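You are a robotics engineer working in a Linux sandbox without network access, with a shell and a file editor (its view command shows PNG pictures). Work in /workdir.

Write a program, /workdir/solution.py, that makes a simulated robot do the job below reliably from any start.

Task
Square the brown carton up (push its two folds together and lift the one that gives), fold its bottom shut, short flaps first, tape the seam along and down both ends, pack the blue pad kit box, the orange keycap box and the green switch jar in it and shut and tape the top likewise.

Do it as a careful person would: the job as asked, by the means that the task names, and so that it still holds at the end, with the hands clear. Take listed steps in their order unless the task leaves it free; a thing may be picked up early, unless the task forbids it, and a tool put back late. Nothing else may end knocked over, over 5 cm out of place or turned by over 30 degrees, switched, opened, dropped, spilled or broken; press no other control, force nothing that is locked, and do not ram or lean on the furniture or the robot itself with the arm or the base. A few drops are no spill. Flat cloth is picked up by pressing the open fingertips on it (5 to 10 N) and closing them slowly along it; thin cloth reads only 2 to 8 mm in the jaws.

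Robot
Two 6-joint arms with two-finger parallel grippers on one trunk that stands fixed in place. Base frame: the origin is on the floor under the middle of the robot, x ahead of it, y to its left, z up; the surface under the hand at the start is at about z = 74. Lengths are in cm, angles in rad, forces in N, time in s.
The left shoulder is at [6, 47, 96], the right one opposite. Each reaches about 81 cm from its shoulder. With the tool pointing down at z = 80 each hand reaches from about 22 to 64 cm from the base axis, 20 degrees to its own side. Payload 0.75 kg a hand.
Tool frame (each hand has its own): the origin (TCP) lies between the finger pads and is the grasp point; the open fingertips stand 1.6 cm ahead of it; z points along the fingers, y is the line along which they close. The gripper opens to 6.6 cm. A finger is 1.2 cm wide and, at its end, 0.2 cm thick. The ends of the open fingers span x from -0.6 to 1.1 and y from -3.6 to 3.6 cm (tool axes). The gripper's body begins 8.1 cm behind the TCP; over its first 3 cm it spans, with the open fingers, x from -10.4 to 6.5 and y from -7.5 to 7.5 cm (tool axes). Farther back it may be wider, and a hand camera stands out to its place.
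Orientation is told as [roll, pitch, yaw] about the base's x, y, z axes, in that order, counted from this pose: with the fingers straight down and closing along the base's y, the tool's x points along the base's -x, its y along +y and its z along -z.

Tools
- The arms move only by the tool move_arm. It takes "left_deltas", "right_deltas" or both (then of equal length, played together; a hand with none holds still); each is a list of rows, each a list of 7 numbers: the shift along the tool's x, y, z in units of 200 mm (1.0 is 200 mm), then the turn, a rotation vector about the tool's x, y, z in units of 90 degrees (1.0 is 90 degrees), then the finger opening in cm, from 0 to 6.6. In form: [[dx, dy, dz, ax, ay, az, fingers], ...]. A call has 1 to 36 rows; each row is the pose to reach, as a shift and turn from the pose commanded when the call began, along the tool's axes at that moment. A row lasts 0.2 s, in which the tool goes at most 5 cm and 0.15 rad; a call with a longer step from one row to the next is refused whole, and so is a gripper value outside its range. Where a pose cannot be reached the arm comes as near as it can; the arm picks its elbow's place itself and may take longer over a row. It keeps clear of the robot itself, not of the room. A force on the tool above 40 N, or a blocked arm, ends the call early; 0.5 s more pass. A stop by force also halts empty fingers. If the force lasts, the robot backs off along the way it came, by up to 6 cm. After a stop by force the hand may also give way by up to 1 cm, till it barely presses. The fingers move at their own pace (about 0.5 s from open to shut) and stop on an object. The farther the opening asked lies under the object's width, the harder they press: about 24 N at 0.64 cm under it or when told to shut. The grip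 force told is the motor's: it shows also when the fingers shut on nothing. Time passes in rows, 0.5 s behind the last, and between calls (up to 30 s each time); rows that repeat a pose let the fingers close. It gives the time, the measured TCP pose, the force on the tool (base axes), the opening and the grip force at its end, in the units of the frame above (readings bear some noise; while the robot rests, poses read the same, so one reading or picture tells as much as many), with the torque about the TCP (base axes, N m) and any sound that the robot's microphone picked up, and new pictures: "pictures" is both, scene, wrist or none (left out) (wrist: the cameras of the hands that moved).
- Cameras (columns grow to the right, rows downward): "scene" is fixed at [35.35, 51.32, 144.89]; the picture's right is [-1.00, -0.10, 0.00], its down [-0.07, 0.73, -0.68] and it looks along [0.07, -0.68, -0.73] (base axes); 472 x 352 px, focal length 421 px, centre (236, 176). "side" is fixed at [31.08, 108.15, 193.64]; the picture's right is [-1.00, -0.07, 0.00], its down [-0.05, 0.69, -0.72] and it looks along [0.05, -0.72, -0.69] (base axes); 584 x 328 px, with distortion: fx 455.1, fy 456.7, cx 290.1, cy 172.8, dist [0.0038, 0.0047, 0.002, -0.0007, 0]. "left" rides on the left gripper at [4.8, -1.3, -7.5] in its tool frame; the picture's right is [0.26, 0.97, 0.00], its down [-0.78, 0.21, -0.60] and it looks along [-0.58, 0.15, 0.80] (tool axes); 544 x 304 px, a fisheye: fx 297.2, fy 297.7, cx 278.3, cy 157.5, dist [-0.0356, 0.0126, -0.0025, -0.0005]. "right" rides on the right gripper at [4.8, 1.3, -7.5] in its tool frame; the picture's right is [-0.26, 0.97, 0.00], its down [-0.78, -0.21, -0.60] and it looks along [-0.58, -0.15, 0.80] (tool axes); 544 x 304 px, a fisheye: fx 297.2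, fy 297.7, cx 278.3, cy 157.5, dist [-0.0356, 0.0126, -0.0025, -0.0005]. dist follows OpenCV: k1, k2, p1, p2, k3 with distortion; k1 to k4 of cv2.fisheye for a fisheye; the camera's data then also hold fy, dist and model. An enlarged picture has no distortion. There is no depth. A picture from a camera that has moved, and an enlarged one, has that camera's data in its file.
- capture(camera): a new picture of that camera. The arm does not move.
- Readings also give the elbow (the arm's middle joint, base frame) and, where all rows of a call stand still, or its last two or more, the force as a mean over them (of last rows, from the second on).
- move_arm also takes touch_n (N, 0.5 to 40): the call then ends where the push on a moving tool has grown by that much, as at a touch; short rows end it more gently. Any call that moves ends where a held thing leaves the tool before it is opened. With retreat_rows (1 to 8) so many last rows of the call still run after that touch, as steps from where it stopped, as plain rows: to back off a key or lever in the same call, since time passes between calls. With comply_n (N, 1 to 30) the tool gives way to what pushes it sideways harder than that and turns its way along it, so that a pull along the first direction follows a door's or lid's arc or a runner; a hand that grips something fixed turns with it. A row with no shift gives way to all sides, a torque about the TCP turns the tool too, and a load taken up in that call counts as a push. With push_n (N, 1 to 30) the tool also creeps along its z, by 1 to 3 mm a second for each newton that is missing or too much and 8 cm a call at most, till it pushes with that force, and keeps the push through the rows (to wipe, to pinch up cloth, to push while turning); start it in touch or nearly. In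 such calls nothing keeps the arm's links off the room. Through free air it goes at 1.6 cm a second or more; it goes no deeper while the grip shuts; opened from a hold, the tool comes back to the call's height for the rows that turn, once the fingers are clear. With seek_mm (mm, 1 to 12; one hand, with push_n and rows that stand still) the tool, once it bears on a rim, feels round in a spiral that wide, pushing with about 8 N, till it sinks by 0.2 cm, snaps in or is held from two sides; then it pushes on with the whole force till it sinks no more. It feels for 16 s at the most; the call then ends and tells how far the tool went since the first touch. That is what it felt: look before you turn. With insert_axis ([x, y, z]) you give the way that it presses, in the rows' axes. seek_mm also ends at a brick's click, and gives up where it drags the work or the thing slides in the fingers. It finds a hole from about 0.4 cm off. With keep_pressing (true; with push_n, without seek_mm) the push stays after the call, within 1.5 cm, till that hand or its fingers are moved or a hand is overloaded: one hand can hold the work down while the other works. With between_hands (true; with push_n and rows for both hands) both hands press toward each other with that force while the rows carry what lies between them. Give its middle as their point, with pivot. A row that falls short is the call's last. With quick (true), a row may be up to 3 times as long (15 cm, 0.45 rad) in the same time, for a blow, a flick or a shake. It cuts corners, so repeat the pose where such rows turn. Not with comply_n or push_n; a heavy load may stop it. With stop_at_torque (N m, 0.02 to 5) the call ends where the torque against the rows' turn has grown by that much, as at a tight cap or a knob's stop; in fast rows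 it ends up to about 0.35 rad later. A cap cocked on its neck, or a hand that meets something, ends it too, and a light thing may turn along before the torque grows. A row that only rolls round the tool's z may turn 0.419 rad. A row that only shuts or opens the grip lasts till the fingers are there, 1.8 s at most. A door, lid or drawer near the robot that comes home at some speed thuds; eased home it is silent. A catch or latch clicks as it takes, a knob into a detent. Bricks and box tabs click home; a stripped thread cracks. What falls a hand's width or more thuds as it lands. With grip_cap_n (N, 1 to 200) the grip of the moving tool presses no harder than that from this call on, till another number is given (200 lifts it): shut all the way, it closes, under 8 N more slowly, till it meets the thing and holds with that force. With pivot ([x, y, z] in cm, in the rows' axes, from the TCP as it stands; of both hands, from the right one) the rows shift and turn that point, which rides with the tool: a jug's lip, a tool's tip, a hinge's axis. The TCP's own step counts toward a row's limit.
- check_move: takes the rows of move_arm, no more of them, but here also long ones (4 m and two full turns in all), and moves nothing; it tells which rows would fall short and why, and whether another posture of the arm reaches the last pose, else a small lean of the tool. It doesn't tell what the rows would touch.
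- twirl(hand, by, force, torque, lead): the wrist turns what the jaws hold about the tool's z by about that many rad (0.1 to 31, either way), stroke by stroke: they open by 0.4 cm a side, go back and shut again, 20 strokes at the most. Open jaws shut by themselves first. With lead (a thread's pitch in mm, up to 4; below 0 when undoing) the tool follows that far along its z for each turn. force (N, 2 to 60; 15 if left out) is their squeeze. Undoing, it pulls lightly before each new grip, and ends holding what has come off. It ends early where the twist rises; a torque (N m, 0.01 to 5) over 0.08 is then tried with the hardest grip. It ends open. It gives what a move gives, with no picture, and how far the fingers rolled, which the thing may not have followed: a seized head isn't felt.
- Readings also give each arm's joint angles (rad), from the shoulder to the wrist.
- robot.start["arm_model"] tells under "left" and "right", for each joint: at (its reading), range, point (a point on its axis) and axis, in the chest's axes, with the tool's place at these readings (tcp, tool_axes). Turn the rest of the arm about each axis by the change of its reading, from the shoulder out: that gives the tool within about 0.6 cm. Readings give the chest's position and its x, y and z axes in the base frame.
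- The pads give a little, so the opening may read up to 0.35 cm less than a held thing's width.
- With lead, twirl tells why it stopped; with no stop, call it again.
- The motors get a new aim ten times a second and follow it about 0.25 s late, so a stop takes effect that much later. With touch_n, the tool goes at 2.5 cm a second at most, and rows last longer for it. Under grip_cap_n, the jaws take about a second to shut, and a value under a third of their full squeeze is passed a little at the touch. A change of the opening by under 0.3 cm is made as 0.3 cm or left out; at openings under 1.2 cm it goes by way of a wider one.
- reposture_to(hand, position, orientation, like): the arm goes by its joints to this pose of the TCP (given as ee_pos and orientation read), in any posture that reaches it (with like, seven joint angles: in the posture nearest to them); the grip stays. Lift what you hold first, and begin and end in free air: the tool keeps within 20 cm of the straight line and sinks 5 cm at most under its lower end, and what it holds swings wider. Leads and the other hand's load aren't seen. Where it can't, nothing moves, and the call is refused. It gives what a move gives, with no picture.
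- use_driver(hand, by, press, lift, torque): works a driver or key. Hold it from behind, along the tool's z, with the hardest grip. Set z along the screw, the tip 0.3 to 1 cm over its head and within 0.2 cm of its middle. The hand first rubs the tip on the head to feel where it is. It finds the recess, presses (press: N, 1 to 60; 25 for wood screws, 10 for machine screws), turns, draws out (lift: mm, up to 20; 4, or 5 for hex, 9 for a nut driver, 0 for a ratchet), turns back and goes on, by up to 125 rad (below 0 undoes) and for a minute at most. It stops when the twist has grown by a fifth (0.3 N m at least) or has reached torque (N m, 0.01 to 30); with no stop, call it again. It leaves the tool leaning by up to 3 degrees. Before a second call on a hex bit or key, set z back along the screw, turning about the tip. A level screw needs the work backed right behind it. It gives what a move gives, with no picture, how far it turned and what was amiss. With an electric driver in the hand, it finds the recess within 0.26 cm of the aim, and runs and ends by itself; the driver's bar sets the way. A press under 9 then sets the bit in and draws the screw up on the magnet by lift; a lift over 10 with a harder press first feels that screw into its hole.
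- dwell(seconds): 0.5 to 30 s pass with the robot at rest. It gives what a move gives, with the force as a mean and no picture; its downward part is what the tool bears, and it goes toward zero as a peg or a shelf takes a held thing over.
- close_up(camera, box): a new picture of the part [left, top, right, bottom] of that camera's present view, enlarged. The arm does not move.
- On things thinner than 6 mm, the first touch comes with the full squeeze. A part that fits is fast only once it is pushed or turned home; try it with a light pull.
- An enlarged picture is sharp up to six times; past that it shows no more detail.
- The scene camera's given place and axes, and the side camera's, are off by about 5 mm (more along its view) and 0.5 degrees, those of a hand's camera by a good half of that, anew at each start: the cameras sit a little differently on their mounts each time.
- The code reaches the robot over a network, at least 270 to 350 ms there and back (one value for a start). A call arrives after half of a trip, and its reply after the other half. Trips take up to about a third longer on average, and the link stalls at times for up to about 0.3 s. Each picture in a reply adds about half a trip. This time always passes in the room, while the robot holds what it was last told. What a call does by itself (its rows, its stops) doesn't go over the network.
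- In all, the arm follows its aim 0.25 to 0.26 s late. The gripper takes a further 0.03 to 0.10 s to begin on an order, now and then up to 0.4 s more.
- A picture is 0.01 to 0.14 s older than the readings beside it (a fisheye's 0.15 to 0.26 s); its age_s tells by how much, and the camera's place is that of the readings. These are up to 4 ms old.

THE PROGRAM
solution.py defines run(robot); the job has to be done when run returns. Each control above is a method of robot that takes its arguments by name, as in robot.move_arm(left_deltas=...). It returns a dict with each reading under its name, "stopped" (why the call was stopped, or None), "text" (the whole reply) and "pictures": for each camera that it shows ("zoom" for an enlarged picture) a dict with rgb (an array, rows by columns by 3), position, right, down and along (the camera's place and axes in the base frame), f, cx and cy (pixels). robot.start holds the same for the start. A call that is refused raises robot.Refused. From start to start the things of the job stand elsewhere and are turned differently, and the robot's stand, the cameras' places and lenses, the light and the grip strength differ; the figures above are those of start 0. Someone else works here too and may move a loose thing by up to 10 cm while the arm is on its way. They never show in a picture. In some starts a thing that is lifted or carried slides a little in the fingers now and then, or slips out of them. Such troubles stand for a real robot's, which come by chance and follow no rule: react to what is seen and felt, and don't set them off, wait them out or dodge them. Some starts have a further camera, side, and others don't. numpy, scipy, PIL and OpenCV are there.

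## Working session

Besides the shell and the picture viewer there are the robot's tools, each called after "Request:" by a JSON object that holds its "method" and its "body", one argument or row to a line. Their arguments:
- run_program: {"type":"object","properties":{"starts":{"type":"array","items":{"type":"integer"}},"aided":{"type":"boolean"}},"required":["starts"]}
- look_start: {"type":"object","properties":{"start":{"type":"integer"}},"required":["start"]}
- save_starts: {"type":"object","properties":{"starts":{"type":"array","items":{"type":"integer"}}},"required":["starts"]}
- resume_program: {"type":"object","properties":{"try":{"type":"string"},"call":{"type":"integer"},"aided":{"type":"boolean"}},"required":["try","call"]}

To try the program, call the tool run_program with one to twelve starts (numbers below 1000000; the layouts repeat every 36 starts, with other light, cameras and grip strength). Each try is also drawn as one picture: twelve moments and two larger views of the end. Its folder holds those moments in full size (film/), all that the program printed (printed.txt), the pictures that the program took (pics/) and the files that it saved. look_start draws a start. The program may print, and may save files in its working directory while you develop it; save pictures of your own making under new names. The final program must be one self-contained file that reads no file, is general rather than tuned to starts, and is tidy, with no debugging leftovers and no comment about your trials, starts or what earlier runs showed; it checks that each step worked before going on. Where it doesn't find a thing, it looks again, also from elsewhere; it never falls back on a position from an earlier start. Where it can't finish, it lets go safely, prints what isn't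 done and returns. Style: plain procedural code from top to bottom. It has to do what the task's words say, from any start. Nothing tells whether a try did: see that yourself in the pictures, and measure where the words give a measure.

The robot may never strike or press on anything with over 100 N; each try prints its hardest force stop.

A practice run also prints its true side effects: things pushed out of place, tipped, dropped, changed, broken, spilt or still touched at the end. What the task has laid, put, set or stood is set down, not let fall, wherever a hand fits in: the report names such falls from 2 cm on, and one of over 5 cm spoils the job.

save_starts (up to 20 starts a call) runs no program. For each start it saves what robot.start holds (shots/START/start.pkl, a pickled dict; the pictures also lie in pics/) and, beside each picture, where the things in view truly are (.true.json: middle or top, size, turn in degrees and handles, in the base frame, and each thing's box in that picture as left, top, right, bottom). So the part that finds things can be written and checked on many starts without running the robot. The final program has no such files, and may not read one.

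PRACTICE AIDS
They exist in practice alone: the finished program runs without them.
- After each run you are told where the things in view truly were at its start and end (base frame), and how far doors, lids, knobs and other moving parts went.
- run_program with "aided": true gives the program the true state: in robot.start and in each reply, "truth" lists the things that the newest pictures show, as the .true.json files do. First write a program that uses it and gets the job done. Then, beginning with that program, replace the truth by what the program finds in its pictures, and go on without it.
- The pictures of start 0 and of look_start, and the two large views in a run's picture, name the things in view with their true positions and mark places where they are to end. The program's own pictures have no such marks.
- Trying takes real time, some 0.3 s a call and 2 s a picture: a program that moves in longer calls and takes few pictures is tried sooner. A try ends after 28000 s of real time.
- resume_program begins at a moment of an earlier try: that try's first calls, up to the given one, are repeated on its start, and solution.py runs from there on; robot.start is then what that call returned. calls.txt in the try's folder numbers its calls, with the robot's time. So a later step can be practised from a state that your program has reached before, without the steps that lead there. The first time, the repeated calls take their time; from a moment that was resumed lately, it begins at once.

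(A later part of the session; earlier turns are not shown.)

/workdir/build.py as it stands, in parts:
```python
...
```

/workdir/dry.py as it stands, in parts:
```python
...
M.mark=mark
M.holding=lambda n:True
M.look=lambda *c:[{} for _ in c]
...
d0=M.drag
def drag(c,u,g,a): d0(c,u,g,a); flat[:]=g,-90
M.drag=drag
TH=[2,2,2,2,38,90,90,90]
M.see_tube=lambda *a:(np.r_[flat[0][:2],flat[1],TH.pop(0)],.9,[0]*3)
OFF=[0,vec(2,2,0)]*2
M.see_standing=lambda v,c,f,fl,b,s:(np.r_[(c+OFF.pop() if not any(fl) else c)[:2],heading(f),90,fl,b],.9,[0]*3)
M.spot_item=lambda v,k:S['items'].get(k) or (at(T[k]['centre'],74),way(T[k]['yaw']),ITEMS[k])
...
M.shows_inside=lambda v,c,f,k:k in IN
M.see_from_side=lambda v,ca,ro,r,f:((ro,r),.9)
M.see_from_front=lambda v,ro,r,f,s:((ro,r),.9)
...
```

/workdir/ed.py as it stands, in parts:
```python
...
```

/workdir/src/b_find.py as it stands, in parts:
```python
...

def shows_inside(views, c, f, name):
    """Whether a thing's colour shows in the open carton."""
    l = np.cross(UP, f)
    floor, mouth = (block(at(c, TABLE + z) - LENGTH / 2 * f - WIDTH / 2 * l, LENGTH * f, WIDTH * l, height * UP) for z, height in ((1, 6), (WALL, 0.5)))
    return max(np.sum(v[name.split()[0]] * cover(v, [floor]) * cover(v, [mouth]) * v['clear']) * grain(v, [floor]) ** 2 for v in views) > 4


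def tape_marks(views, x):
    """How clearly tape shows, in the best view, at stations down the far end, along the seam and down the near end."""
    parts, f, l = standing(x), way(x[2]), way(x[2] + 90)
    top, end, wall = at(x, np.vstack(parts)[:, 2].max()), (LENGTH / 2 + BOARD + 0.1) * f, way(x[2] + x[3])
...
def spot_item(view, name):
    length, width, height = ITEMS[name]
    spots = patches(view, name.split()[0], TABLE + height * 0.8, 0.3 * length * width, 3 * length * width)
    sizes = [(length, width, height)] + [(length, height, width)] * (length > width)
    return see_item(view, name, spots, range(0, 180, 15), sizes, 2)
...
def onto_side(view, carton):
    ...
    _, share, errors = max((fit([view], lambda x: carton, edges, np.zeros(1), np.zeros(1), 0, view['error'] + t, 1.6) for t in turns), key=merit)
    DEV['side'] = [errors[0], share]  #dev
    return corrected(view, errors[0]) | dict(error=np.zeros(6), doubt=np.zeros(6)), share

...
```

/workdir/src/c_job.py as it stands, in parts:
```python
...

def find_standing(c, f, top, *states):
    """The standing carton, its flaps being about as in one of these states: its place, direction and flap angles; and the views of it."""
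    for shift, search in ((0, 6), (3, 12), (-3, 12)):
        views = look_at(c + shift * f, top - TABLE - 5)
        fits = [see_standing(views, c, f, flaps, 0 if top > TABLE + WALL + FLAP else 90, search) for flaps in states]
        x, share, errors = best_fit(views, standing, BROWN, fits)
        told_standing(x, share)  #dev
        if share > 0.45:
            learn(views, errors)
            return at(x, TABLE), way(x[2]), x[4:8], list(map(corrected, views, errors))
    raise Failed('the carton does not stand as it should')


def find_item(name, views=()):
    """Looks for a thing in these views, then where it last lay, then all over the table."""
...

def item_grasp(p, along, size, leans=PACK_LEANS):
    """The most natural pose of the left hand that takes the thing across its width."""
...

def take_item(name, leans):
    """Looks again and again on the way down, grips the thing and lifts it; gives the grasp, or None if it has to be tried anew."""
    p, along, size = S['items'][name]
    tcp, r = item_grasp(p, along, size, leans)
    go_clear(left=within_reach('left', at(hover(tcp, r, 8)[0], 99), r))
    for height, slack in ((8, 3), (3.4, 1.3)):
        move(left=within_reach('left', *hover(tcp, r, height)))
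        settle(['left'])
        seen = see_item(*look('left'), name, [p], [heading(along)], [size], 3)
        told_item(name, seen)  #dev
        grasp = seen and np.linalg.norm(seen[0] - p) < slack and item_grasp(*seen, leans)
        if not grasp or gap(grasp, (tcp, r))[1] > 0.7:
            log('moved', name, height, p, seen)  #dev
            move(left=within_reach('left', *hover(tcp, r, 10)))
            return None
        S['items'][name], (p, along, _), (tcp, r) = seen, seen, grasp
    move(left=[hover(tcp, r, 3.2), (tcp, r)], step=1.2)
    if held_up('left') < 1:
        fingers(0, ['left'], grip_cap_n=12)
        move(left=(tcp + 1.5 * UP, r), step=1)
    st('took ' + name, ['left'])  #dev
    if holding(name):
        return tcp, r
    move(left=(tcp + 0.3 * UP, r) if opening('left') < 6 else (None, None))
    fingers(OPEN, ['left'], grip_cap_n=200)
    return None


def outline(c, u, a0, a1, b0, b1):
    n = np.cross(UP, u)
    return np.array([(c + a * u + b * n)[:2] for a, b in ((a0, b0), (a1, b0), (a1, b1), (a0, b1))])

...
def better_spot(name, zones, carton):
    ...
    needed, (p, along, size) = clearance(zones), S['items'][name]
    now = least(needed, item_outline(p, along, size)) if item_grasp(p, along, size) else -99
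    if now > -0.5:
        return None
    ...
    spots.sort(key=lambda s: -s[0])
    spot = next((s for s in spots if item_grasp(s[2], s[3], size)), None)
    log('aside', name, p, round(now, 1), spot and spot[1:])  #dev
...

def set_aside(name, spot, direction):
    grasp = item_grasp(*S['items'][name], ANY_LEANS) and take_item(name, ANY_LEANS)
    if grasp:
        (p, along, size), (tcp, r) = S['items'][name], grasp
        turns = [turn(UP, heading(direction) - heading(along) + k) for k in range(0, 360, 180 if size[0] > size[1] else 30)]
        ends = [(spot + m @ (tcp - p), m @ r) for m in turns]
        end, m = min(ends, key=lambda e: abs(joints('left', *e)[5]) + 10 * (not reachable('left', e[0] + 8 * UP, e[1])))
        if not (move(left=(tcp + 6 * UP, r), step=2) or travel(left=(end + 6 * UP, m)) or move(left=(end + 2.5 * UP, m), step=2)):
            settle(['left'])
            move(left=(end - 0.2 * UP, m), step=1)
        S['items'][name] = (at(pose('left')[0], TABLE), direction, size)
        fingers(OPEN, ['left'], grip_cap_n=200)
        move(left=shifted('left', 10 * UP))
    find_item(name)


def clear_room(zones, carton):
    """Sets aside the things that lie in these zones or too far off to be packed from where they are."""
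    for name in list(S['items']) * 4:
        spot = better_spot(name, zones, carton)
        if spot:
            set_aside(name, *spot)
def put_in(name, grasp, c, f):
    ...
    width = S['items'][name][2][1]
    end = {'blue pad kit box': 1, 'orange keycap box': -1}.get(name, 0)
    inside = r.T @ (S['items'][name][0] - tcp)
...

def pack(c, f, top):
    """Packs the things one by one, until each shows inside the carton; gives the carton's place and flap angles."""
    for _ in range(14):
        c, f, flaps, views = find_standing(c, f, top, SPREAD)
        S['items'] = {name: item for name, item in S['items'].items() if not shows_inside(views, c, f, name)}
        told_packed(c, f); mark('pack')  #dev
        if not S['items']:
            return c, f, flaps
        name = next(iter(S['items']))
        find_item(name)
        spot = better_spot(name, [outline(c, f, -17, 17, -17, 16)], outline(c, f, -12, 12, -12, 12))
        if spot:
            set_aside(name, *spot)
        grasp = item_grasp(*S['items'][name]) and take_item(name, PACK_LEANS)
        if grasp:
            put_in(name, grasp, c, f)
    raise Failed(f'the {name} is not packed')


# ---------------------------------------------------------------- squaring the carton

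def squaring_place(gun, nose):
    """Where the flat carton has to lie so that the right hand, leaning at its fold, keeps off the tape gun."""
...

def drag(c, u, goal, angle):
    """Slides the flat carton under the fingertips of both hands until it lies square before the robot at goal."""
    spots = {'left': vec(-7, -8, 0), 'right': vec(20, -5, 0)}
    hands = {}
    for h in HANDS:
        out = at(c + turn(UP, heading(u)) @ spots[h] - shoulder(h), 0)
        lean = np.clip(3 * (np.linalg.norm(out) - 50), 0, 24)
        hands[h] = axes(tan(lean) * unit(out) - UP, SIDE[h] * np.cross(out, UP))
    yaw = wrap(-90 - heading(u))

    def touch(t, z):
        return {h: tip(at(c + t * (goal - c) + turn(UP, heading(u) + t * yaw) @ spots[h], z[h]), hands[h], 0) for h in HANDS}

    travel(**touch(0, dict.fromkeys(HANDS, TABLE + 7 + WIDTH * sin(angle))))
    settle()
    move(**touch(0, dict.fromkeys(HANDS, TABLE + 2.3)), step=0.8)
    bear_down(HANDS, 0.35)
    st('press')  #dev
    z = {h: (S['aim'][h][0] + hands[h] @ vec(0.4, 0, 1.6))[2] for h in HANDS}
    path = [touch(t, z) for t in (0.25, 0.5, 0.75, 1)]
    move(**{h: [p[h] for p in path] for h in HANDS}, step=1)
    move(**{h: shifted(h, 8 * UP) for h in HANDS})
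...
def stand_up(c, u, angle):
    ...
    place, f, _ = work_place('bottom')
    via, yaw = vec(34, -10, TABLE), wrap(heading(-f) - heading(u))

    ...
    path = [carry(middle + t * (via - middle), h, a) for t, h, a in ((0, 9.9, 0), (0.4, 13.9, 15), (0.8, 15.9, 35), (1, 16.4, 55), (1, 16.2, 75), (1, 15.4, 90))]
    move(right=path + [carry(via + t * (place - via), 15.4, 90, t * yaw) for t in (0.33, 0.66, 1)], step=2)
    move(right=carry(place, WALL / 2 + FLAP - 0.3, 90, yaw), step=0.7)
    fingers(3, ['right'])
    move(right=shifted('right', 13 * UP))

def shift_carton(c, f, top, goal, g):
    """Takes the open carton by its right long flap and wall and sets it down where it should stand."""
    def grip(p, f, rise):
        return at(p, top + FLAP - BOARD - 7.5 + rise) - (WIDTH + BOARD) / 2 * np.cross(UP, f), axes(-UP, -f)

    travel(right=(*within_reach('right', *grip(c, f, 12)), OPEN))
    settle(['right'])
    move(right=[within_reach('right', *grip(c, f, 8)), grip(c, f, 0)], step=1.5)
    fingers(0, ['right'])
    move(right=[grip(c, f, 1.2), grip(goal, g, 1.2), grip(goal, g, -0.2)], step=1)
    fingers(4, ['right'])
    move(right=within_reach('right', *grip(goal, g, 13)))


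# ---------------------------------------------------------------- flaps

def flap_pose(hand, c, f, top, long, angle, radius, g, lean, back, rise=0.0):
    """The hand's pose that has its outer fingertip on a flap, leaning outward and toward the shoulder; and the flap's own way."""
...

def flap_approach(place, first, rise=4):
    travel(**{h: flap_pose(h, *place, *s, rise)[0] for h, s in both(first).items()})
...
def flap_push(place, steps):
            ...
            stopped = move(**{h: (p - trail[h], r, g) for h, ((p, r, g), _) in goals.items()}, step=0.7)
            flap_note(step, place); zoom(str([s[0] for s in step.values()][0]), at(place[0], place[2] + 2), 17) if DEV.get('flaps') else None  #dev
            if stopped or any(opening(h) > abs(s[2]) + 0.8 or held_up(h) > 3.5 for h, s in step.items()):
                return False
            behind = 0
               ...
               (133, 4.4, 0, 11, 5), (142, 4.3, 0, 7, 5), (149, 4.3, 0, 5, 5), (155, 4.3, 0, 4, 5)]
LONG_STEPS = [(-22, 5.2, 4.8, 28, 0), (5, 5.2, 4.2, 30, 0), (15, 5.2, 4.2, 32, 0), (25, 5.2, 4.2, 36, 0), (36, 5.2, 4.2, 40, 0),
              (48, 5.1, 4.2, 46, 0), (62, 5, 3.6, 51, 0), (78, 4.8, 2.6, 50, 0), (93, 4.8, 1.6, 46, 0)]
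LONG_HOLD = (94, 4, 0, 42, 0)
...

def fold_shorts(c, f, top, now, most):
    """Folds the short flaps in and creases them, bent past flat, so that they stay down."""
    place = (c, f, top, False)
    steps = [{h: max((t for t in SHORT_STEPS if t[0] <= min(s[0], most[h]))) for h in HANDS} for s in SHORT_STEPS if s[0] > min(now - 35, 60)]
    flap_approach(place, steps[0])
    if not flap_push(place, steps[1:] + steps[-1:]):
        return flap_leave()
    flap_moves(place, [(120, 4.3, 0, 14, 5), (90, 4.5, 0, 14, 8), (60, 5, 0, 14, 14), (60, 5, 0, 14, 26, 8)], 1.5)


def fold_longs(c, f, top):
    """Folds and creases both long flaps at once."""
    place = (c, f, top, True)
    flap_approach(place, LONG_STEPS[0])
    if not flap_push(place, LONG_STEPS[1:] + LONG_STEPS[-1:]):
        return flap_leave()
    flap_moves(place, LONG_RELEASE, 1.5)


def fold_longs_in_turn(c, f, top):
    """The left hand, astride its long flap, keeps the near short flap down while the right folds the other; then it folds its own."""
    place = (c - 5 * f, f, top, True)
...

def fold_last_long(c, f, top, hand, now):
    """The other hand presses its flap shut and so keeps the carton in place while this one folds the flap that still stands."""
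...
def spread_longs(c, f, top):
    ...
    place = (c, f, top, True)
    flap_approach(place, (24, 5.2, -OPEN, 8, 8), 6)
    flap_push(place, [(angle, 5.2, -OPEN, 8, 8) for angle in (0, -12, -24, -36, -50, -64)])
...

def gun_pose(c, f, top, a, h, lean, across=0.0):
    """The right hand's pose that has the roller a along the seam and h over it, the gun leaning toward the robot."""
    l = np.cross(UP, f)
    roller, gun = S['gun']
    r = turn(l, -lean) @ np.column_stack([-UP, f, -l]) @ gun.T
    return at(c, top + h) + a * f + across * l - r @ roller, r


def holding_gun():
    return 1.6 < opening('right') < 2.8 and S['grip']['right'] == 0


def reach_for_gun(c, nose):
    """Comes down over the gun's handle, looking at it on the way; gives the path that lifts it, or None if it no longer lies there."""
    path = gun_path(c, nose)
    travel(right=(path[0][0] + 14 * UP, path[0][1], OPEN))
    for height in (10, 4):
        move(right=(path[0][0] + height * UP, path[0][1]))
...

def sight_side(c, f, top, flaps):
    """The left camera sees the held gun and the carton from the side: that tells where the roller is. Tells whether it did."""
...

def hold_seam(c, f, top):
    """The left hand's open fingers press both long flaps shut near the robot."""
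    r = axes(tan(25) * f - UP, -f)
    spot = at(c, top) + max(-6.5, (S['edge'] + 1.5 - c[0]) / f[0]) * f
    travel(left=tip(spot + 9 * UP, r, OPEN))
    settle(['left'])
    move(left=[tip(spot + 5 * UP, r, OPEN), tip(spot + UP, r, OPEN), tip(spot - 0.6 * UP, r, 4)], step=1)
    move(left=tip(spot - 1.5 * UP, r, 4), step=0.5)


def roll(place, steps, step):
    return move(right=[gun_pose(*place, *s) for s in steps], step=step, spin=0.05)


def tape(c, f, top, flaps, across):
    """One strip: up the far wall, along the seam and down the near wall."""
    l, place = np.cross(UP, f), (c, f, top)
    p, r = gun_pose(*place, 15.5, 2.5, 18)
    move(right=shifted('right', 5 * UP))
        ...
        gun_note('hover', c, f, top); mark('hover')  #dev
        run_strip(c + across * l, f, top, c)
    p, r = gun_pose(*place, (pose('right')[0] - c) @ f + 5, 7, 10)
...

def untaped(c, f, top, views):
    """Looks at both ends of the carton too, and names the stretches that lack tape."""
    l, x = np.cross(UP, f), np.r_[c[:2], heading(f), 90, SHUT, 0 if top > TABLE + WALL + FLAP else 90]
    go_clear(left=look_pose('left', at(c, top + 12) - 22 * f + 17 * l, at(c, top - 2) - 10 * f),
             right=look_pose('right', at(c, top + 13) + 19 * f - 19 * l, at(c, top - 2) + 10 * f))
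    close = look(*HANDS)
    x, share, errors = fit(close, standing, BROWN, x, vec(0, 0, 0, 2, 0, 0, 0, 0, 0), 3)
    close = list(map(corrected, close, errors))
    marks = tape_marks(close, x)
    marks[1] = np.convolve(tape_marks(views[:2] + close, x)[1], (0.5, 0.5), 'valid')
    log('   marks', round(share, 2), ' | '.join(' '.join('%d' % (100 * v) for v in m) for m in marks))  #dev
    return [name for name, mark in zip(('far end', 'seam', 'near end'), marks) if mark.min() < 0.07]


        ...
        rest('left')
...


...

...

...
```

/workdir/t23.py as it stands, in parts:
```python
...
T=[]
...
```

```bash
cd /workdir; cat > e1.py <<'E'
from ed import *
func('b_find','shows_inside','''
def shows_inside(views, c, f, name):
    """Whether a thing's colour shows in the open carton, more vividly than shaded card does."""
    l = np.cross(UP, f)
    floor, mouth = (block(at(c, TABLE + z) - LENGTH / 2 * f - WIDTH / 2 * l, LENGTH * f, WIDTH * l, height * UP) for z, height in ((1, 6), (WALL, 0.5)))
    areas = [np.sum((v[name.split()[0]] > 0.6) * (abs(cv2.blur(v['a'], (3, 3)) - 0.08) > 0.34) * cover(v, [floor]) * cover(v, [mouth]) * v['clear'])
             * grain(v, [floor]) ** 2 for v in views]
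    log('     inside', name[:4], np.array(areas))  #dev
    return max(areas) > 3
''')
sub('b_find',"""    spots = patches(view, name.split()[0], TABLE + height * 0.8, 0.3 * length * width, 3 * length * width)
""","""    spots = [p for p in patches(view, name.split()[0], TABLE + height * 0.8, 0.3 * length * width, 3 * length * width) if p[1] > -25]
""")
sub('b_find',"    DEV['side'] = [errors[0], share]  #dev\n","")
func('c_job','find_standing','''
def find_standing(c, f, top, *states):
    """The standing carton, its flaps being about as in one of these states: its place, direction and flap angles; and the views of it."""
    for shift, search, spins in ((0, 6, [0]), (3, 12, [0]), (-3, 16, [0, 45, 90, -45])):
        views = look_at(c + shift * f, top - TABLE - 5)
        fits = [see_standing(views, c, turn(UP, spin) @ f, flaps, 0 if top > TABLE + WALL + FLAP else 90, search) for flaps in states for spin in spins]
        x, share, errors = best_fit(views, standing, BROWN, fits)
        told_standing(x, share)  #dev
        if share > 0.45:
            learn(views, errors)
            S['carton'] = x
            return at(x, TABLE), way(x[2]), x[4:8], list(map(corrected, views, errors))
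    raise Failed('the carton does not stand as it should')
''')
func('c_job','item_grasp','''
def off_carton(tcp, r):
    """Whether the hand, coming down to this pose, passes the spread flaps of the carton that is being packed."""
    place, f, _ = work_place('top')
    hull = tcp + HAND_HULL @ r.T - place
    return np.all((hull @ np.cross(UP, f) > 14) | (abs(hull @ f) > 14.5))


def item_grasps(p, along, size, leans):
    """The poses of the left hand that take the thing across its width, the most natural first."""
    length, width, height = size
    natural = heading(shoulder('left') - p)
    ways = [heading(along), heading(along) + 180] if length > width else natural + np.arange(0, 360, 30)
    for pitch, tilt in leans:
        for az in sorted(ways, key=lambda a: abs(wrap(a - natural))):
            r = turn(way(az), tilt) @ axes(-UP - tan(pitch) * way(az), way(az))
            depth, ahead = (2.3, 1.3) if length > width else (1.8, 0.2)
            tcp = tip(at(p, TABLE + max(height - depth, 0.7)) - ahead * pitch / PACK_PITCH * way(az), r)[0]
            if reachable('left', tcp, r) and reachable('left', tcp + 8 * UP, r):
                yield tcp, r


def packable(p, along, size):
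    return any(off_carton(*grasp) for grasp in item_grasps(p, along, size, PACK_LEANS))
''')
func('c_job','take_item','''
def take_item(name, leans):
    """Looks again and again on the way down, grips the thing and lifts it; gives the grasp, or None if it has to be tried anew."""
    p, along, size = S['items'][name]
    grasps = sorted(item_grasps(p, along, size, leans), key=lambda grasp: 'carton' in S and not off_carton(*grasp))
    if not grasps:
        return None
    tcp, r = grasps[0]
    go_clear(left=within_reach('left', at(hover(tcp, r, 8)[0], 99), r))
    for height, slack in ((8, 3), (3.4, 1.3)):
        move(left=within_reach('left', *hover(tcp, r, height)))
        settle(['left'])
        seen = see_item(*look('left'), name, [p], [heading(along)], [size], 3)
        told_item(name, seen)  #dev
        if not seen or np.linalg.norm(seen[0] - p) > slack:
            move(left=within_reach('left', *hover(tcp, r, 10)))
            return None
        m = turn(UP, wrap(heading(seen[1]) - heading(along), 180) * (size[0] > size[1]))
        tcp, r, p, along = seen[0] + m @ (tcp - p), m @ r, seen[0], m @ along
        S['items'][name] = (p, along, size)
    move(left=[hover(tcp, r, 3.2), (tcp, r)], step=1.2)
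    if held_up('left') < 1:
        fingers(0, ['left'], grip_cap_n=12)
        move(left=(tcp + 1.5 * UP, r), step=1)
    st('took ' + name[:4], ['left'])  #dev
    if holding(name):
        return tcp, r
    move(left=(tcp + 0.3 * UP, r) if opening('left') < 6 else (None, None))
    fingers(OPEN, ['left'], grip_cap_n=200)
    return None
''')
sub('c_job',"""    now = least(needed, item_outline(p, along, size)) if item_grasp(p, along, size) else -99
""","""    now = least(needed, item_outline(p, along, size)) if packable(p, along, size) else -99
""")
sub('c_job',"if item_grasp(s[2], s[3], size)), None)","if packable(s[2], s[3], size)), None)")
func('c_job','set_aside','''
def set_aside(name, spot, direction):
    """Carries a thing to this spot, or back if the way is blocked, and looks where it lies."""
    grasp = take_item(name, ANY_LEANS)
    if grasp:
        (p, along, size), (tcp, r) = S['items'][name], grasp
        turns = [turn(UP, heading(direction) - heading(along) + k) for k in range(0, 360, 180 if size[0] > size[1] else 30)]
        ends = [(spot + m @ (tcp - p), m @ r) for m in turns]
        best = min(ends, key=lambda e: abs(joints('left', *e)[5]) + 10 * (not reachable('left', e[0] + 8 * UP, e[1])) + 5 * ('carton' in S and not off_carton(*e)))
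        move(left=(tcp + 6 * UP, r), step=2)
        for end, m in (best, grasp):
            if holding(name) and not (travel(left=(end + 6 * UP, m)) or move(left=(end + 2.5 * UP, m), step=2)):
                break
        S['items'][name] = (at(pose('left')[0], TABLE), direction, size)
        if holding(name):
            settle(['left'])
            move(left=(end - 0.2 * UP, m), step=1)
        fingers(OPEN, ['left'], grip_cap_n=200)
        move(left=within_reach('left', *shifted('left', 10 * UP)[:2]))
    find_item(name)
''')
sub('c_job',"{'blue pad kit box': 1, 'orange keycap box': -1}","{'blue pad kit box': -1, 'orange keycap box': 1}")
func('c_job','pack','''
def pack(c, f, top):
    """Packs the things one by one, each until it shows inside the carton; gives the carton's place and flap angles."""
    c, f, flaps, views = find_standing(c, f, top, SPREAD)
    for name in ITEMS:
        for _ in range(6):
            find_item(name)
            spot = better_spot(name, [outline(c, f, -17, 17, -17, 16)], outline(c, f, -12, 12, -12, 12))
            if spot:
                set_aside(name, *spot)
            grasp = take_item(name, PACK_LEANS)
            if grasp:
                put_in(name, grasp, c, f)
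                c, f, flaps, views = find_standing(c, f, top, SPREAD)
                told_packed(c, f)  #dev
                if shows_inside(views, c, f, name):
                    del S['items'][name]
                    break
        need(name not in S['items'], f'the {name} is not packed')
        mark('packed')  #dev
    return c, f, flaps
''')
func('c_job','drag','''
def drag(c, u, goal, angle):
    """Slides the flat carton under the fingertips of both hands until it lies square before the robot at goal; or, out of the left one's reach, half way there."""
    def touch(hand, t, z):
        out = at(c + turn(UP, heading(u)) @ spots[hand] - shoulder(hand), 0)
        r = axes(tan(np.clip(3 * (np.linalg.norm(out) - 50), 0, 24)) * unit(out) - UP, SIDE[hand] * np.cross(out, UP))
        return tip(at(c + t * (goal - c) + turn(UP, heading(u) + t * yaw) @ spots[hand], z), r, 0)

    spots, yaw = {'left': vec(-7, -8, 0), 'right': vec(20, -5, 0)}, wrap(-90 - heading(u))
    if not reachable('left', *touch('left', 0, TABLE)[:2], 0.03):
        spots, yaw, goal = {'right': vec(7.5, 0, 0) - 3 * turn(UP, -heading(u)) @ unit(c - goal)}, 0, c + 8 * unit(goal - c)
    travel(**{h: touch(h, 0, TABLE + 7 + WIDTH * sin(angle)) for h in spots})
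    settle(spots)
    move(**{h: touch(h, 0, TABLE + 2.3) for h in spots}, step=0.8)
    bear_down(spots, 0.35)
    st('press', spots)  #dev
    z = {h: (S['aim'][h][0] + S['aim'][h][1] @ vec(0.4, 0, 1.6))[2] for h in spots}
    move(**{h: [touch(h, t, z[h]) for t in (0.25, 0.5, 0.75, 1)] for h in spots}, step=1)
    move(**{h: shifted(h, 8 * UP) for h in spots})
    return goal, turn(UP, yaw) @ u
''')
sub('c_job',"""            drag(c, u, goal, angle)
            c, u = goal, way(-90)
""","""            c, u = drag(c, u, goal, angle)
""")
sub('c_job',"via, yaw = vec(34, -10, TABLE)","via, yaw = vec(37, -11, TABLE)")
sub('c_job',"""    move(right=path + [carry(via + t * (place - via), 15.4, 90, t * yaw) for t in (0.33, 0.66, 1)], step=2)
    move(right=carry(place, WALL / 2 + FLAP - 0.3, 90, yaw), step=0.7)
""","""    path += [carry(via, 15.4, 90, t * yaw) for t in (0.33, 0.66, 1)] + [carry(place, 15.4, 90, yaw)]
    for _ in range(3):
        if move(right=path, step=2) and opening('right') > 0.1:
            path = [shifted('right', vec(2, 0, 1))] + path[np.argmin([gap(p, pose('right'))[1] for p in path]):]
        else:
            break
    move(right=carry(place, WALL / 2 + FLAP - 0.3, 90, yaw), step=0.7)
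""")
func('c_job','shift_carton','''
def shift_carton(c, f, top, goal, g):
    """Takes the standing carton between the fingertips of both hands and sets it down where it should stand."""
    def play(steps, step):
        move(**{h: [grip(h, *s) for s in steps] for h in HANDS}, step=step, spin=0.06)

    def grip(hand, p, f, out, rise):
        l = SIDE[hand] * np.cross(UP, f)
        return tip(at(p, top - 2.5 + rise) + (WIDTH / 2 + BOARD + out) * l, axes(-l - tan(22) * UP, -f), 0)

    travel(**{h: grip(h, c, f, 7, 12) for h in HANDS})
    play([(c, f, 5, 2), (c, f, 2.5, 0.3)], 2)
    settle()
    play([(c, f, -1.1, 0)], 0.5)
    play([(c, f, -1.1, 1.5), (goal, g, -1.1, 1.5), (goal, g, -1.1, 0)], 0.7)
    play([(goal, g, 2.5, 0.3), (goal, g, 5, 2), (goal, g, 7, 12)], 2)
''')
func('c_job','flap_approach','''
def flap_approach(place, first):
    """Comes in along each flap, which lies a good twenty degrees inside of its first step, and from above."""
    paths = {}
    for h, s in both(first).items():
        (p, r, g), _ = flap_pose(h, *place, *s)
        along = flap_pose(h, *place, min(s[0] + 22, 0), *s[1:])[1]
        paths[h] = [(p + 3 * along + (1.5 + 2 * np.hypot(*along[:2]) + 1.5 * (s[2] < 0)) * UP, r, g), (p + 3 * along, r, g), (p, r, g)]
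    travel(**{h: path[0] for h, path in paths.items()})
    move(**paths, step=1.5)
    settle()
''')
sub('c_job',"flap_approach(place, (24, 5.2, -OPEN, 8, 8), 6)","flap_approach(place, (24, 5.2, -OPEN, 8, 8))")
sub('c_job',"""            flap_note(step, place); zoom(str([s[0] for s in step.values()][0]), at(place[0], place[2] + 2), 17) if DEV.get('flaps') else None  #dev
            if stopped or any(opening(h) > abs(s[2]) + 0.8 or held_up(h) > 3.5 for h, s in step.items()):
""","""            flap_note(step, place) if DEV.get('flaps') else None  #dev
            if stopped or any(opening(h) > abs(s[2]) + 0.8 or held_up(h) > 3.5 for h, s in step.items()):
                log('  flap blocked'); flap_note(step, place); zoom('blocked', at(place[0], place[2] + 2), 17)  #dev
""")
func('c_job','fold_shorts','''
def fold_shorts(c, f, top, now, most):
    """Folds the short flaps in and creases them, bent past flat, so that they stay down."""
    place = (c, f, top, False)
    steps = [{h: max((t for t in SHORT_STEPS if t[0] <= min(s[0], most[h]))) for h in HANDS} for s in SHORT_STEPS if s[0] > min(min(now) - 35, 60)]
    flap_approach(place, {h: (min(s[0], angle - 24), *s[1:]) for (h, s), angle in zip(steps[0].items(), now)})
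    if not flap_push(place, steps[1:] + steps[-1:]):
        return flap_leave()
    flap_moves(place, [(120, 4.3, 0, 14, 5), (90, 4.5, 0, 14, 8), (60, 5, 0, 14, 14), (60, 5, 0, 14, 26, 8)], 1.5)


def long_start(now):
    return min(now - 22, 15), *LONG_STEPS[0][1:]


def long_steps(now):
    """The steps that bring a long flap from this angle to flat."""
    return [(angle, *LONG_STEPS[0][1:]) for angle in (-40, -22, -8) if angle > now - 12] + [s for s in LONG_STEPS[1:] if s[0] > min(now - 12, 30)]
''')
func('c_job','fold_longs','''
def fold_longs(c, f, top, now):
    """Folds and creases both long flaps at once."""
    place = (c, f, top, True)
    flap_approach(place, {h: long_start(min(angle, 0)) for h, angle in zip(HANDS, now)})
    if not flap_push(place, long_steps(min(*now, 0) + 8) + LONG_STEPS[-1:]):
        return flap_leave()
    flap_moves(place, LONG_RELEASE, 1.5)
''')
func('c_job','fold_longs_in_turn','''
def fold_longs_in_turn(c, f, top, now):
    """The left hand, astride its long flap, keeps the near short flap down while the right folds the other; then it folds its own."""
    place, now = (c - 5 * f, f, top, True), np.minimum(now, 0)
    flap_approach(place, {'left': (now[0] - 22, 5.5, OPEN, 12, 5), 'right': long_start(now[1])})
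    astride = (0, -1.4, 5.8, 10, 5)
    steps = [{'left': (-65, 2.3, OPEN, 12, 5)}, {'left': astride}] + [{'left': astride, 'right': s} for s in long_steps(now[1])[:-1] + [LONG_HOLD]]
    if not flap_push(place, steps):
        return flap_leave()
    flap_moves(place, [{'left': s} for s in ((-70, 2, OPEN, 12, 5), (-45, 5.5, OPEN, 15, 5), (-38, 5, 4.8, 28, 0))], 1.5)
    if not flap_push(place, [{'left': s} for s in long_steps(-8) + LONG_STEPS[-1:]]):
        return flap_leave()
    flap_moves(place, LONG_RELEASE, 1.5)
''')
func('c_job','fold_last_long','''
def fold_last_long(c, f, top, now):
    """One hand presses its flap shut and so keeps the carton in place while the other folds the flap that still stands."""
    place, (hand, other) = (c, f, top, True), [HANDS[k] for k in np.argsort(now)]
    flap_approach(place, {hand: long_start(min(*now, 0)), other: LONG_STEPS[2]})
    if not flap_push(place, [{other: s} for s in LONG_STEPS[4:-1] + [LONG_HOLD, (99, *LONG_HOLD[1:])]]):
        return flap_leave()
    if not flap_push(place, [{hand: s} for s in long_steps(min(*now, 0)) + LONG_STEPS[-1:]]):
        return flap_leave()
    flap_moves(place, LONG_RELEASE, 1.5)
''')
sub('c_job',"fold_shorts(c, f, top, min(flaps[:2]), most)","fold_shorts(c, f, top, flaps[:2], most)")
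sub('c_job',"fold_last_long(c, f, top, HANDS[np.argmin(flaps[2:])], min(flaps[2:]))","fold_last_long(c, f, top, flaps[2:])")
sub('c_job',"            fold_longs_in_turn(c, f, top)\n","            fold_longs_in_turn(c, f, top, flaps[2:])\n")
sub('c_job',"            fold_longs(c, f, top)\n","            fold_longs(c, f, top, flaps[2:])\n")
E
python3 e1.py
```

```text
(no output)
```

```bash
cd /workdir; grep -hE '^  (wall|on|mid|end) e=' runs/066_start11[146]/log.txt | sed -E 's/ +/ /g; s/\[ /[/g' | sort -s -k1,1 | cut -c1-100 | awk '{printf "%s\n",$0}' | head -48
```

```text
 end e=[0.9 -0. 2.8] F=[5. 4. 14.] roller [-9.6 0.6 1. -3.8 9.6]
 end e=[0.6 -0.2 2.4] F=[5. 5. 13.] roller [-9.6 0.7 0.9 -0.9 9.3]
 end e=[-2. 0.7 0.2] F=[7. 13. 3.] roller [-12.3 -6.8 0.4 21.9 8.4]
 end e=[0.1 0.1 1.8] F=[6. 9. 9.] roller [-0. 1. 1.1 -1.3 14.4]
 end e=[0.3 -0.2 2.5] F=[3. 5. 6.] roller [-9.8 0.9 1. -2.3 9.9]
 end e=[0.2 -0.2 2.1] F=[4. 5. 5.] roller [-9.5 1. 1.1 -3.6 10.9]
 end e=[0.2 -0.2 2.2] F=[5. 6. 8.] roller [-8.4 0.6 1.1 -3.4 13.6]
 end e=[-0.1 -0.5 2.1] F=[4. 7. 12.] roller [-8.6 1.6 1. -3.1 13.4]
 mid e=[0.9 -0.2 2.7] F=[8. 5. 13.] roller [3.9 0.5 1.1 -3.5 11. ]
 mid e=[0.6 -0.3 2.3] F=[8. 5. 13.] roller [3.8 0.8 0.9 -0.8 11.5]
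 mid e=[-1.9 1. 0.2] F=[12. 13. 7.] roller [0.1 -7.2 1.1 25.5 7.3]
 mid e=[0.8 -0.3 0.8] F=[14. 11. 4.] roller [12.3 -0.8 0.1 -1.5 12.2]
 mid e=[0.4 -0.3 2.5] F=[6. 5. 9.] roller [3.3 0.1 1.1 -1.9 10.8]
 mid e=[0.2 -0.4 2.1] F=[8. 5. 8.] roller [3.6 0.8 1.1 -3.9 12. ]
 mid e=[0.2 -0.3 2.2] F=[7. 6. 8.] roller [4.5 0.3 1.1 -2.4 14.8]
 mid e=[-0.5 -0.1 2.1] F=[7. 7. 13.] roller [3.3 1.5 1. -2.5 12.9]
 on e=[0.4 -0.1 2.6] F=[8. 6. 15.] roller [9.5 0.7 1.1 -3. 11.2]
 on e=[0.2 -0.2 2.2] F=[4. 2. 9.] roller [9.6 1.8 1. -2.7 11.4]
 on e=[0. 0. 0.] F=[1. -4. -5.] roller [12.1 -0.2 0.4 2.6 17.7]
 on e=[0. 0. 0.] F=[9. 8. 0.] roller [14.2 1.3 2.9 -3.9 14.2]
 on e=[0.1 -0.2 2.5] F=[5. 4. 6.] roller [9.1 0.3 1.1 -2.1 11.4]
 on e=[0.1 -0.3 2.1] F=[9. 7. 8.] roller [9.3 0.7 1. -1.9 11.8]
 on e=[0.4 -0.2 2.1] F=[9. 7. 7.] roller [10.8 0.2 0.9 -1.2 15. ]
 on e=[0. 0. 0.] F=[1. 0. -2.] roller [10. 1.5 1. -0.1 13.6]
 wall e=[2.9 -1.1 -0.6] F=[18. 9. -2.] roller [12.9 -0.4 -8.7 0.6 14.4]
 wall e=[2.7 -1.2 -0.8] F=[20. 8. -0.] roller [12.9 0.8 -8.4 -0.1 14.6]
 wall e=[2.6 -1.3 -1. ] F=[23. 12. 0.] roller [13.2 -1.8 -8.5 5.2 15.6]
 wall e=[1.3 -0.5 -0. ] F=[17. 12. 1.] roller [12.7 2.9 -7.1 -3.4 13.9]
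 wall e=[2.7 -1. 0.2] F=[17. 5. -3.] roller [12.7 -0.4 -7.7 0.7 14.9]
 wall e=[2.6 -1.2 -0. ] F=[18. 8. -2.] roller [13. 0.1 -7.4 0.3 16.2]
 wall e=[2.6 -1.3 0. ] F=[18. 8. -2.] roller [13. -0.8 -7.5 1.7 16.3]
 wall e=[2.5 -1.8 0. ] F=[20. 12. -0.] roller [13.1 -0.2 -7.4 2.8 16.8]
```

```bash
cd /workdir; grep -h 'out of reach' runs/066_start11[146]/log.txt | head -4; grep -h -m2 -i 'out of reach' runs/066_start111/calls.txt | cut -c1-500; grep -h LIMIT runs/066_start11[1456]/log.txt | awk '{print $3,$4,$5}' | sort | uniq -c
```

```text
  TEXT 799 right hand out of reach, approached as far as the arm can: row 1 (row 1: the arm is stretched; short by 0.5 cm and 0.017 rad)
  TEXT 805 right hand out of reach, approached as far as the arm can: row 1 (row 1: the arm is stretched; short by 0.6 cm and 0.035 rad)
  TEXT 812 right hand out of reach, approached as far as the arm can: row 27 (row 27: the arm is stretched; short by 0.6 cm and 0.0 rad)
  TEXT 813 right hand out of reach, approached as far as the arm can: row 2 (row 2: the arm is stretched; short by 0.5 cm and 0.0 rad)
      9 left ['body'] [
      1 left ['far'] [
      1 right ['body'] [
      1 right ['body'] [31.7
      1 right ['body'] [31.8
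     83 right ['far'] [
      1 right [4] [35.1
      1 right [4] [35.2
      4 right [5] [
```

```bash
cd /workdir; cat > e1.py <<'E'
from ed import *
sub('c_job',"""LONG_STEPS = [(-22, 5.2, 4.8, 28, 0), (5, 5.2, 4.2, 30, 0), (15, 5.2, 4.2, 32, 0), (25, 5.2, 4.2, 36, 0), (36, 5.2, 4.2, 40, 0),
              (48, 5.1, 4.2, 46, 0), (62, 5, 3.6, 51, 0), (78, 4.8, 2.6, 50, 0), (93, 4.8, 1.6, 46, 0)]""",
"""LONG_STEPS = [(-35, 5.2, 4.8, 28, 0), (-15, 5, 4.4, 28, 0), (5, 5.2, 4.2, 30, 0), (15, 5.2, 4.2, 32, 0), (25, 5.2, 4.2, 36, 0), (36, 5.2, 4.2, 40, 0),
              (48, 5.1, 4.2, 46, 0), (62, 5, 3.6, 51, 0), (78, 4.8, 2.6, 50, 0), (93, 4.8, 1.6, 46, 0)]""")
func('c_job','long_start','''
def long_start(now):
    return min(now, 0) - 22, 5.2, 4.8, 28, 0
''')
func('c_job','long_steps','''
def long_steps(now):
    """The steps that bring a long flap from this angle to flat."""
    return [s for s in LONG_STEPS if s[0] > now - 10]
''')
sub('c_job',"long_steps(min(*now, 0) + 8) + LONG_STEPS[-1:]","long_steps(min(*now, 0)) + LONG_STEPS[-1:]")
sub('c_job',"{h: long_start(min(angle, 0)) for h, angle in zip(HANDS, now)}","dict(zip(HANDS, map(long_start, now)))")
sub('c_job',"{hand: long_start(min(*now, 0)), other: LONG_STEPS[2]}","{hand: long_start(min(now)), other: long_steps(20)[0]}")
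sub('c_job',"for s in LONG_STEPS[4:-1] + [LONG_HOLD, (99","for s in long_steps(40)[:-1] + [LONG_HOLD, (99")
func('c_job','gun_pose','''
def gun_pose(c, f, top, a, h, lean, across=0.0):
    """The right hand's pose that has the roller a along the seam and h over it, the gun leaning toward the robot; more if the arm is too short."""
    l, (roller, gun) = np.cross(UP, f), S['gun']
    for more in range(13):
        r = turn(l, -lean - more) @ np.column_stack([-UP, f, -l]) @ gun.T
        p = at(c, top + h) + a * f + across * l - r @ roller
        if stretch('right', p, r) < REACH + 0.4:
            break
    return p, r


def roller_at(c, f, top):
    """How far the roller is along the seam, and how high over it."""
    p, r = pose('right')
    return np.array([f, UP]) @ (p + r @ S['gun'][0] - at(c, top))
''')
func('c_job','sight_side','''
def sight_side(c, f, top):
    """The left camera sees the held gun and the carton from the side, until the roller is where it is thought to be. Tells whether it is."""
    l = np.cross(UP, f)
    for ahead in (2, 4, 0, 6, 3):
        go_clear(left=look_pose('left', at(c, top + 14) + ahead * f + 32 * l, at(c, top + 3) + 10 * f))
        settle(['right'])
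        (p, r), (roller, gun) = pose('right'), S['gun']
        view, known = onto_side(*look('left'), standing(S['carton']))
        (seen, seen_axes), share = see_from_side(view, p + r @ roller, r @ gun, f)
        told_held(f'side {known:.2f}', seen, seen_axes, share, c, f, top)  #dev
        if known > 0.4 and share > 0.5:
            S['gun'] = (r.T @ (seen - p), r.T @ seen_axes)
            roll((c, f, top), [(15, 1.5, 18)], 1)
            if np.linalg.norm(np.cross(seen - p - r @ roller, l)) < 1.2:
                return True
    return False
''')
func('c_job','hold_seam','''
def hold_seam(c, f, top):
    """The left hand's open fingers press both long flaps shut near the robot."""
    r = axes(tan(25) * f - UP, -f)
    spot = at(c, top) + max(-6.5, (S['edge'] + 1.5 - c[0]) / f[0]) * f
    travel(left=tip(spot + 9 * UP, r, OPEN))
    settle(['left'])
    move(left=[tip(spot + 5 * UP, r, OPEN), tip(spot + UP, r, OPEN), tip(spot - 0.6 * UP, r, 4)], step=1)
    move(left=tip(spot - 1.5 * UP, r, 4), step=0.5)


def hold_aside(c, f, top):
    """The left hand gives way to the gun and presses on the left flap beside the tape."""
    l = np.cross(UP, f)
    r, spot = axes(tan(10) * f - l - UP, -f), at(c, top) + 2 * f + 6 * l
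    move(left=[shifted('left', 3.5 * UP), tip(spot - 8 * f + 2 * l + 4 * UP, r), tip(spot + l + 3 * UP, r, 0),
               tip(spot + UP, r), tip(spot - 1.1 * UP + 0.4 * l, r)], step=1.5)
''')
func('c_job','tape','''
def climb_far_end(place):
    """Rolls up the far wall and over its corner; tells whether the roller rests on top."""
    roll(place, [(15, -7.5, 12)], 2)
    roll(place, [(13, -7.5, 12), (8.8, -7.5, 12, 1.1)], 0.6)
    gun_note('wall', *place)  #dev
    roll(place, [(8.8, -1, 12, 1.1)], 0.25)
    for h in (1.9, 3.2, 4.5):
        roll(place, [(10, h - 1.2, 12, 0.5), (10.3, h, 12), (9.9, h - 0.4, 12), (9.9, -0.8, 12), (8.5, -1.0, 10)], 0.25)
        gun_note('on', *place)  #dev
        if roller_at(*place)[0] < 9.8 and roller_at(*place)[1] > 0:
            return True
    return False


def roll_along(place, end):
    """Rolls along the seam to this station; tells whether the roller got there on top."""
    roll(place, [(min(roller_at(*place)[0], 8.5) - 0.2, -1.0, 10), (end, -1.0, 10)], 0.5)
    gun_note('along', *place)  #dev
    a, h = roller_at(*place)
    return holding_gun() and a < end + 2.2 and h > -0.3


def press_near_end(place):
    """Draws the tape over the near corner and, the gun laid back, rolls it onto the near wall."""
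    roll(place, [(-11.5, -0.5, 12), (-14.5, 2, 16)], 0.25)
    roll(place, [(-14.5, 2, 35), (-14.5, 2, 70)], 0.7)
    for across in (0.7, -0.5):
        roll(place, [(-13.5, 4, 70, across), (-13, -2, 70, across)], 1)
        roll(place, [(-8.8, -2, 70, across)], 0.3)
        gun_note('near', *place) if across > 0 else None  #dev
        roll(place, [(-8.8, 6.5, 70, across), (-10, 7.5, 70, across)], 0.3)
    roll(place, [(-9, 9, 50)], 1)


def tape(c, f, top, across):
    """One strip: up the far wall, along the seam and down the near wall."""
    l = np.cross(UP, f)
    place, line = (c, f, top), (c + across * l, f, top)
    p, r = gun_pose(*place, 15.5, 2.5, 18)
    outside = (at(p - 26 * l - 3 * f, 106), r)
    move(right=shifted('right', 5 * UP))
    travel(right=outside)
    move(right=[(p - 14 * l, r), (p, r)])
    if holding_gun() and sight_side(*place):
        hold_seam(*place)
        for widest in (6, 3):
            settle(['right'])
            sight_front(*place, widest)
            roll(place, [(15, 1.5, 18)], 1)
        gun_note('hover', c, f, top); mark('hover')  #dev
        if climb_far_end(line):
            sight_front(*place, 4, (0.3, -2))
            if roll_along(line, 2.5):
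                hold_aside(*place)
                if roll_along(line, -10):
                    press_near_end(line)
        move(left=[shifted('left', -4 * S['aim']['left'][1][:, 2]), shifted('left', 5 * l + 8 * UP)], step=1)
        mark('taped')  #dev
    a, h = roller_at(*place)
    rise = 3 * f if a > 11 else max(6.5 - h, 0) * UP
    move(right=[shifted('right', rise), shifted('right', rise - 12 * l)], step=2)
    travel(right=outside)
''')
func('c_job','run_strip','')
func('c_job','untaped','''
def untaped(c, f, top, views):
    """Looks at both ends of the carton too, and names the stretches that lack tape."""
    l, x = np.cross(UP, f), np.r_[S['carton'][:4], SHUT, S['carton'][8]]
    go_clear(left=look_pose('left', at(c, top + 12) - 22 * f + 17 * l, at(c, top - 2) - 10 * f),
             right=look_pose('right', at(c, top + 13) + 19 * f - 19 * l, at(c, top - 2) + 10 * f))
    close = look(*HANDS)
    x, share, errors = fit(close, standing, BROWN, x, vec(0, 0, 0, 1, 0, 0, 0, 0, 0), 3)
    close = list(map(corrected, close, errors))
    marks = tape_marks(close, x)
    marks[1] = np.convolve(tape_marks(views[:2] + close, x)[1], (0.5, 0.5), 'valid')
    log('   marks', round(share, 2), ' | '.join(' '.join('%d' % (100 * v) for v in m) for m in marks))  #dev
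    return [name for name, mark in zip(('far end', 'seam', 'near end'), marks) if mark.min() < 0.07]
''')
func('c_job','tape_end','''
def tape_end(end, c, f, top, flaps):
    """Tapes the shut end, again as long as a stretch has not stuck; gives the carton's place."""
    for across in (0, 0.4, -0.4, 0, 0.4, -0.4):
        c, f, flaps = put_in_place(end, c, f, flaps)
        rest('left')
        take_gun()
        tape(c, f, top, across)
        if holding_gun():
            return_gun()
        c, f, flaps, views = find_standing(c, f, top, SHUT, CREASED)
        missing = untaped(c, f, top, views) if min(flaps[2:]) > 80 else ['seam']
        note('closed', True, 14); log('missing', missing); mark('closed')  #dev
        if not missing:
            break
    need(min(flaps[2:]) > 80, f'the {end} is not taped')
    S['flaws'] += [f"the {end}'s {name} is not wholly taped" for name in missing]
    return c, f
''')
func('c_job','stand_ready','''
def put_in_place(end, c, f, flaps):
    """Shifts the standing carton until it is on its work place; gives where it then stands, and its flap angles."""
    goal, g, top = work_place(end)
    for _ in range(4):
        f = turn(UP, wrap(heading(f) - heading(g), 180)) @ g
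        off, yaw = c - goal, heading(f) - heading(g)
        log('placed?', off, round(yaw))  #dev
        if abs(off @ g) < 1.2 and np.linalg.norm(off) < 2.3 and abs(yaw) < 6:
            break
        step = turn(UP, -np.clip(yaw, -40, 40)) @ f
        shift_carton(c, f, top, goal, step)
        c, f, flaps, _ = find_standing(goal, step, top, flaps)
    return c, f, flaps


def stand_ready(end):
    """Finds the open carton and sees that it stands on its work place."""
    goal, g, top = work_place(end)
    c, f, flaps = put_in_place(end, *find_standing(goal, g, top, UPRIGHT)[:3])
    return c, f, top, flaps
''')
sub('d_main',"""    c, u, angle = square(c, u, goal)
    rest('left')
    stand_up(c, u, angle)
    mark('standing')  #dev
    flip(*tape_end('bottom', *shut_end('bottom', *stand_ready('bottom'), UPRIGHT)))
    mark('flipped')  #dev
    c, f, top = stand_ready('top')
""","""    flip(*tape_end('bottom', *shut_end('bottom', *erect(c, u, goal))))
    mark('flipped')  #dev
    c, f, top, _ = stand_ready('top')
""")
sub('c_job','''def shut_end(end''','''def erect(c, u, goal):
    """Squares the carton and stands it bottom up on its work place, anew if it has fallen over."""
    for last in (False, False, True):
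        c, u, angle = square(c, u, goal)
        rest('left')
        stand_up(c, u, angle)
        mark('standing')  #dev
        try:
            return stand_ready('bottom')
        except Failed:
            need(not last, 'the carton is not stood up')
            u = None


def shut_end(end''')
import re
s=open('dry.py').read()
s=s.replace("M.see_from_side=lambda v,ca,ro,r,f:((ro,r),.9)","M.see_from_side=lambda v,ro,r,f:((ro,r),.9)\nM.onto_side=lambda v,c:(v,.9)\nM.best_fit=lambda v,m,c,fits:fits[0]\nM.roller_at=lambda *a:(lambda x:(x[0],max(x[1],1.1)))(ra(*a))")
s=s.replace("M.holding=","ra=M.roller_at\nM.holding=")
s=s.replace("def drag(c,u,g,a): d0(c,u,g,a); flat[:]=g,-90","def drag(c,u,g,a): r=d0(c,u,g,a); flat[:]=r[0],heading(r[1]); return r")
s=s.replace("TH=[2,2,2,2,38,90,90,90]","TH=[2,2,2,2,2,38,90,90,90]")
s=s.replace("OFF=[0,vec(2,2,0)]*2","OFF=[0,vec(2,2,0)]*4")
s=s.replace("(c+OFF.pop() if not any(fl) else c)","(c+OFF.pop() if not any(fl) or fl[2]==50 and OFF and len(OFF)%2==0 and len(OFF) in (6,2) else c+OFF.pop() if len(OFF)%2 else c)")
open('dry.py','w').write(s)
E
python3 e1.py; python3 build.py; export OMP_NUM_THREADS=1 OPENBLAS_NUM_THREADS=1; python3 dry.py 4 v 2>&1 | cut -c1-170 | grep -v marks
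```

```text
Traceback (most recent call last):
  File "/workdir/dry.py", line 35, in <module>
    t=T['brown carton']; flat=[at(t['centre'],74),t['yaw']]
      ~^^^^^^^^^^^^^^^^
KeyError: 'brown carton'
```

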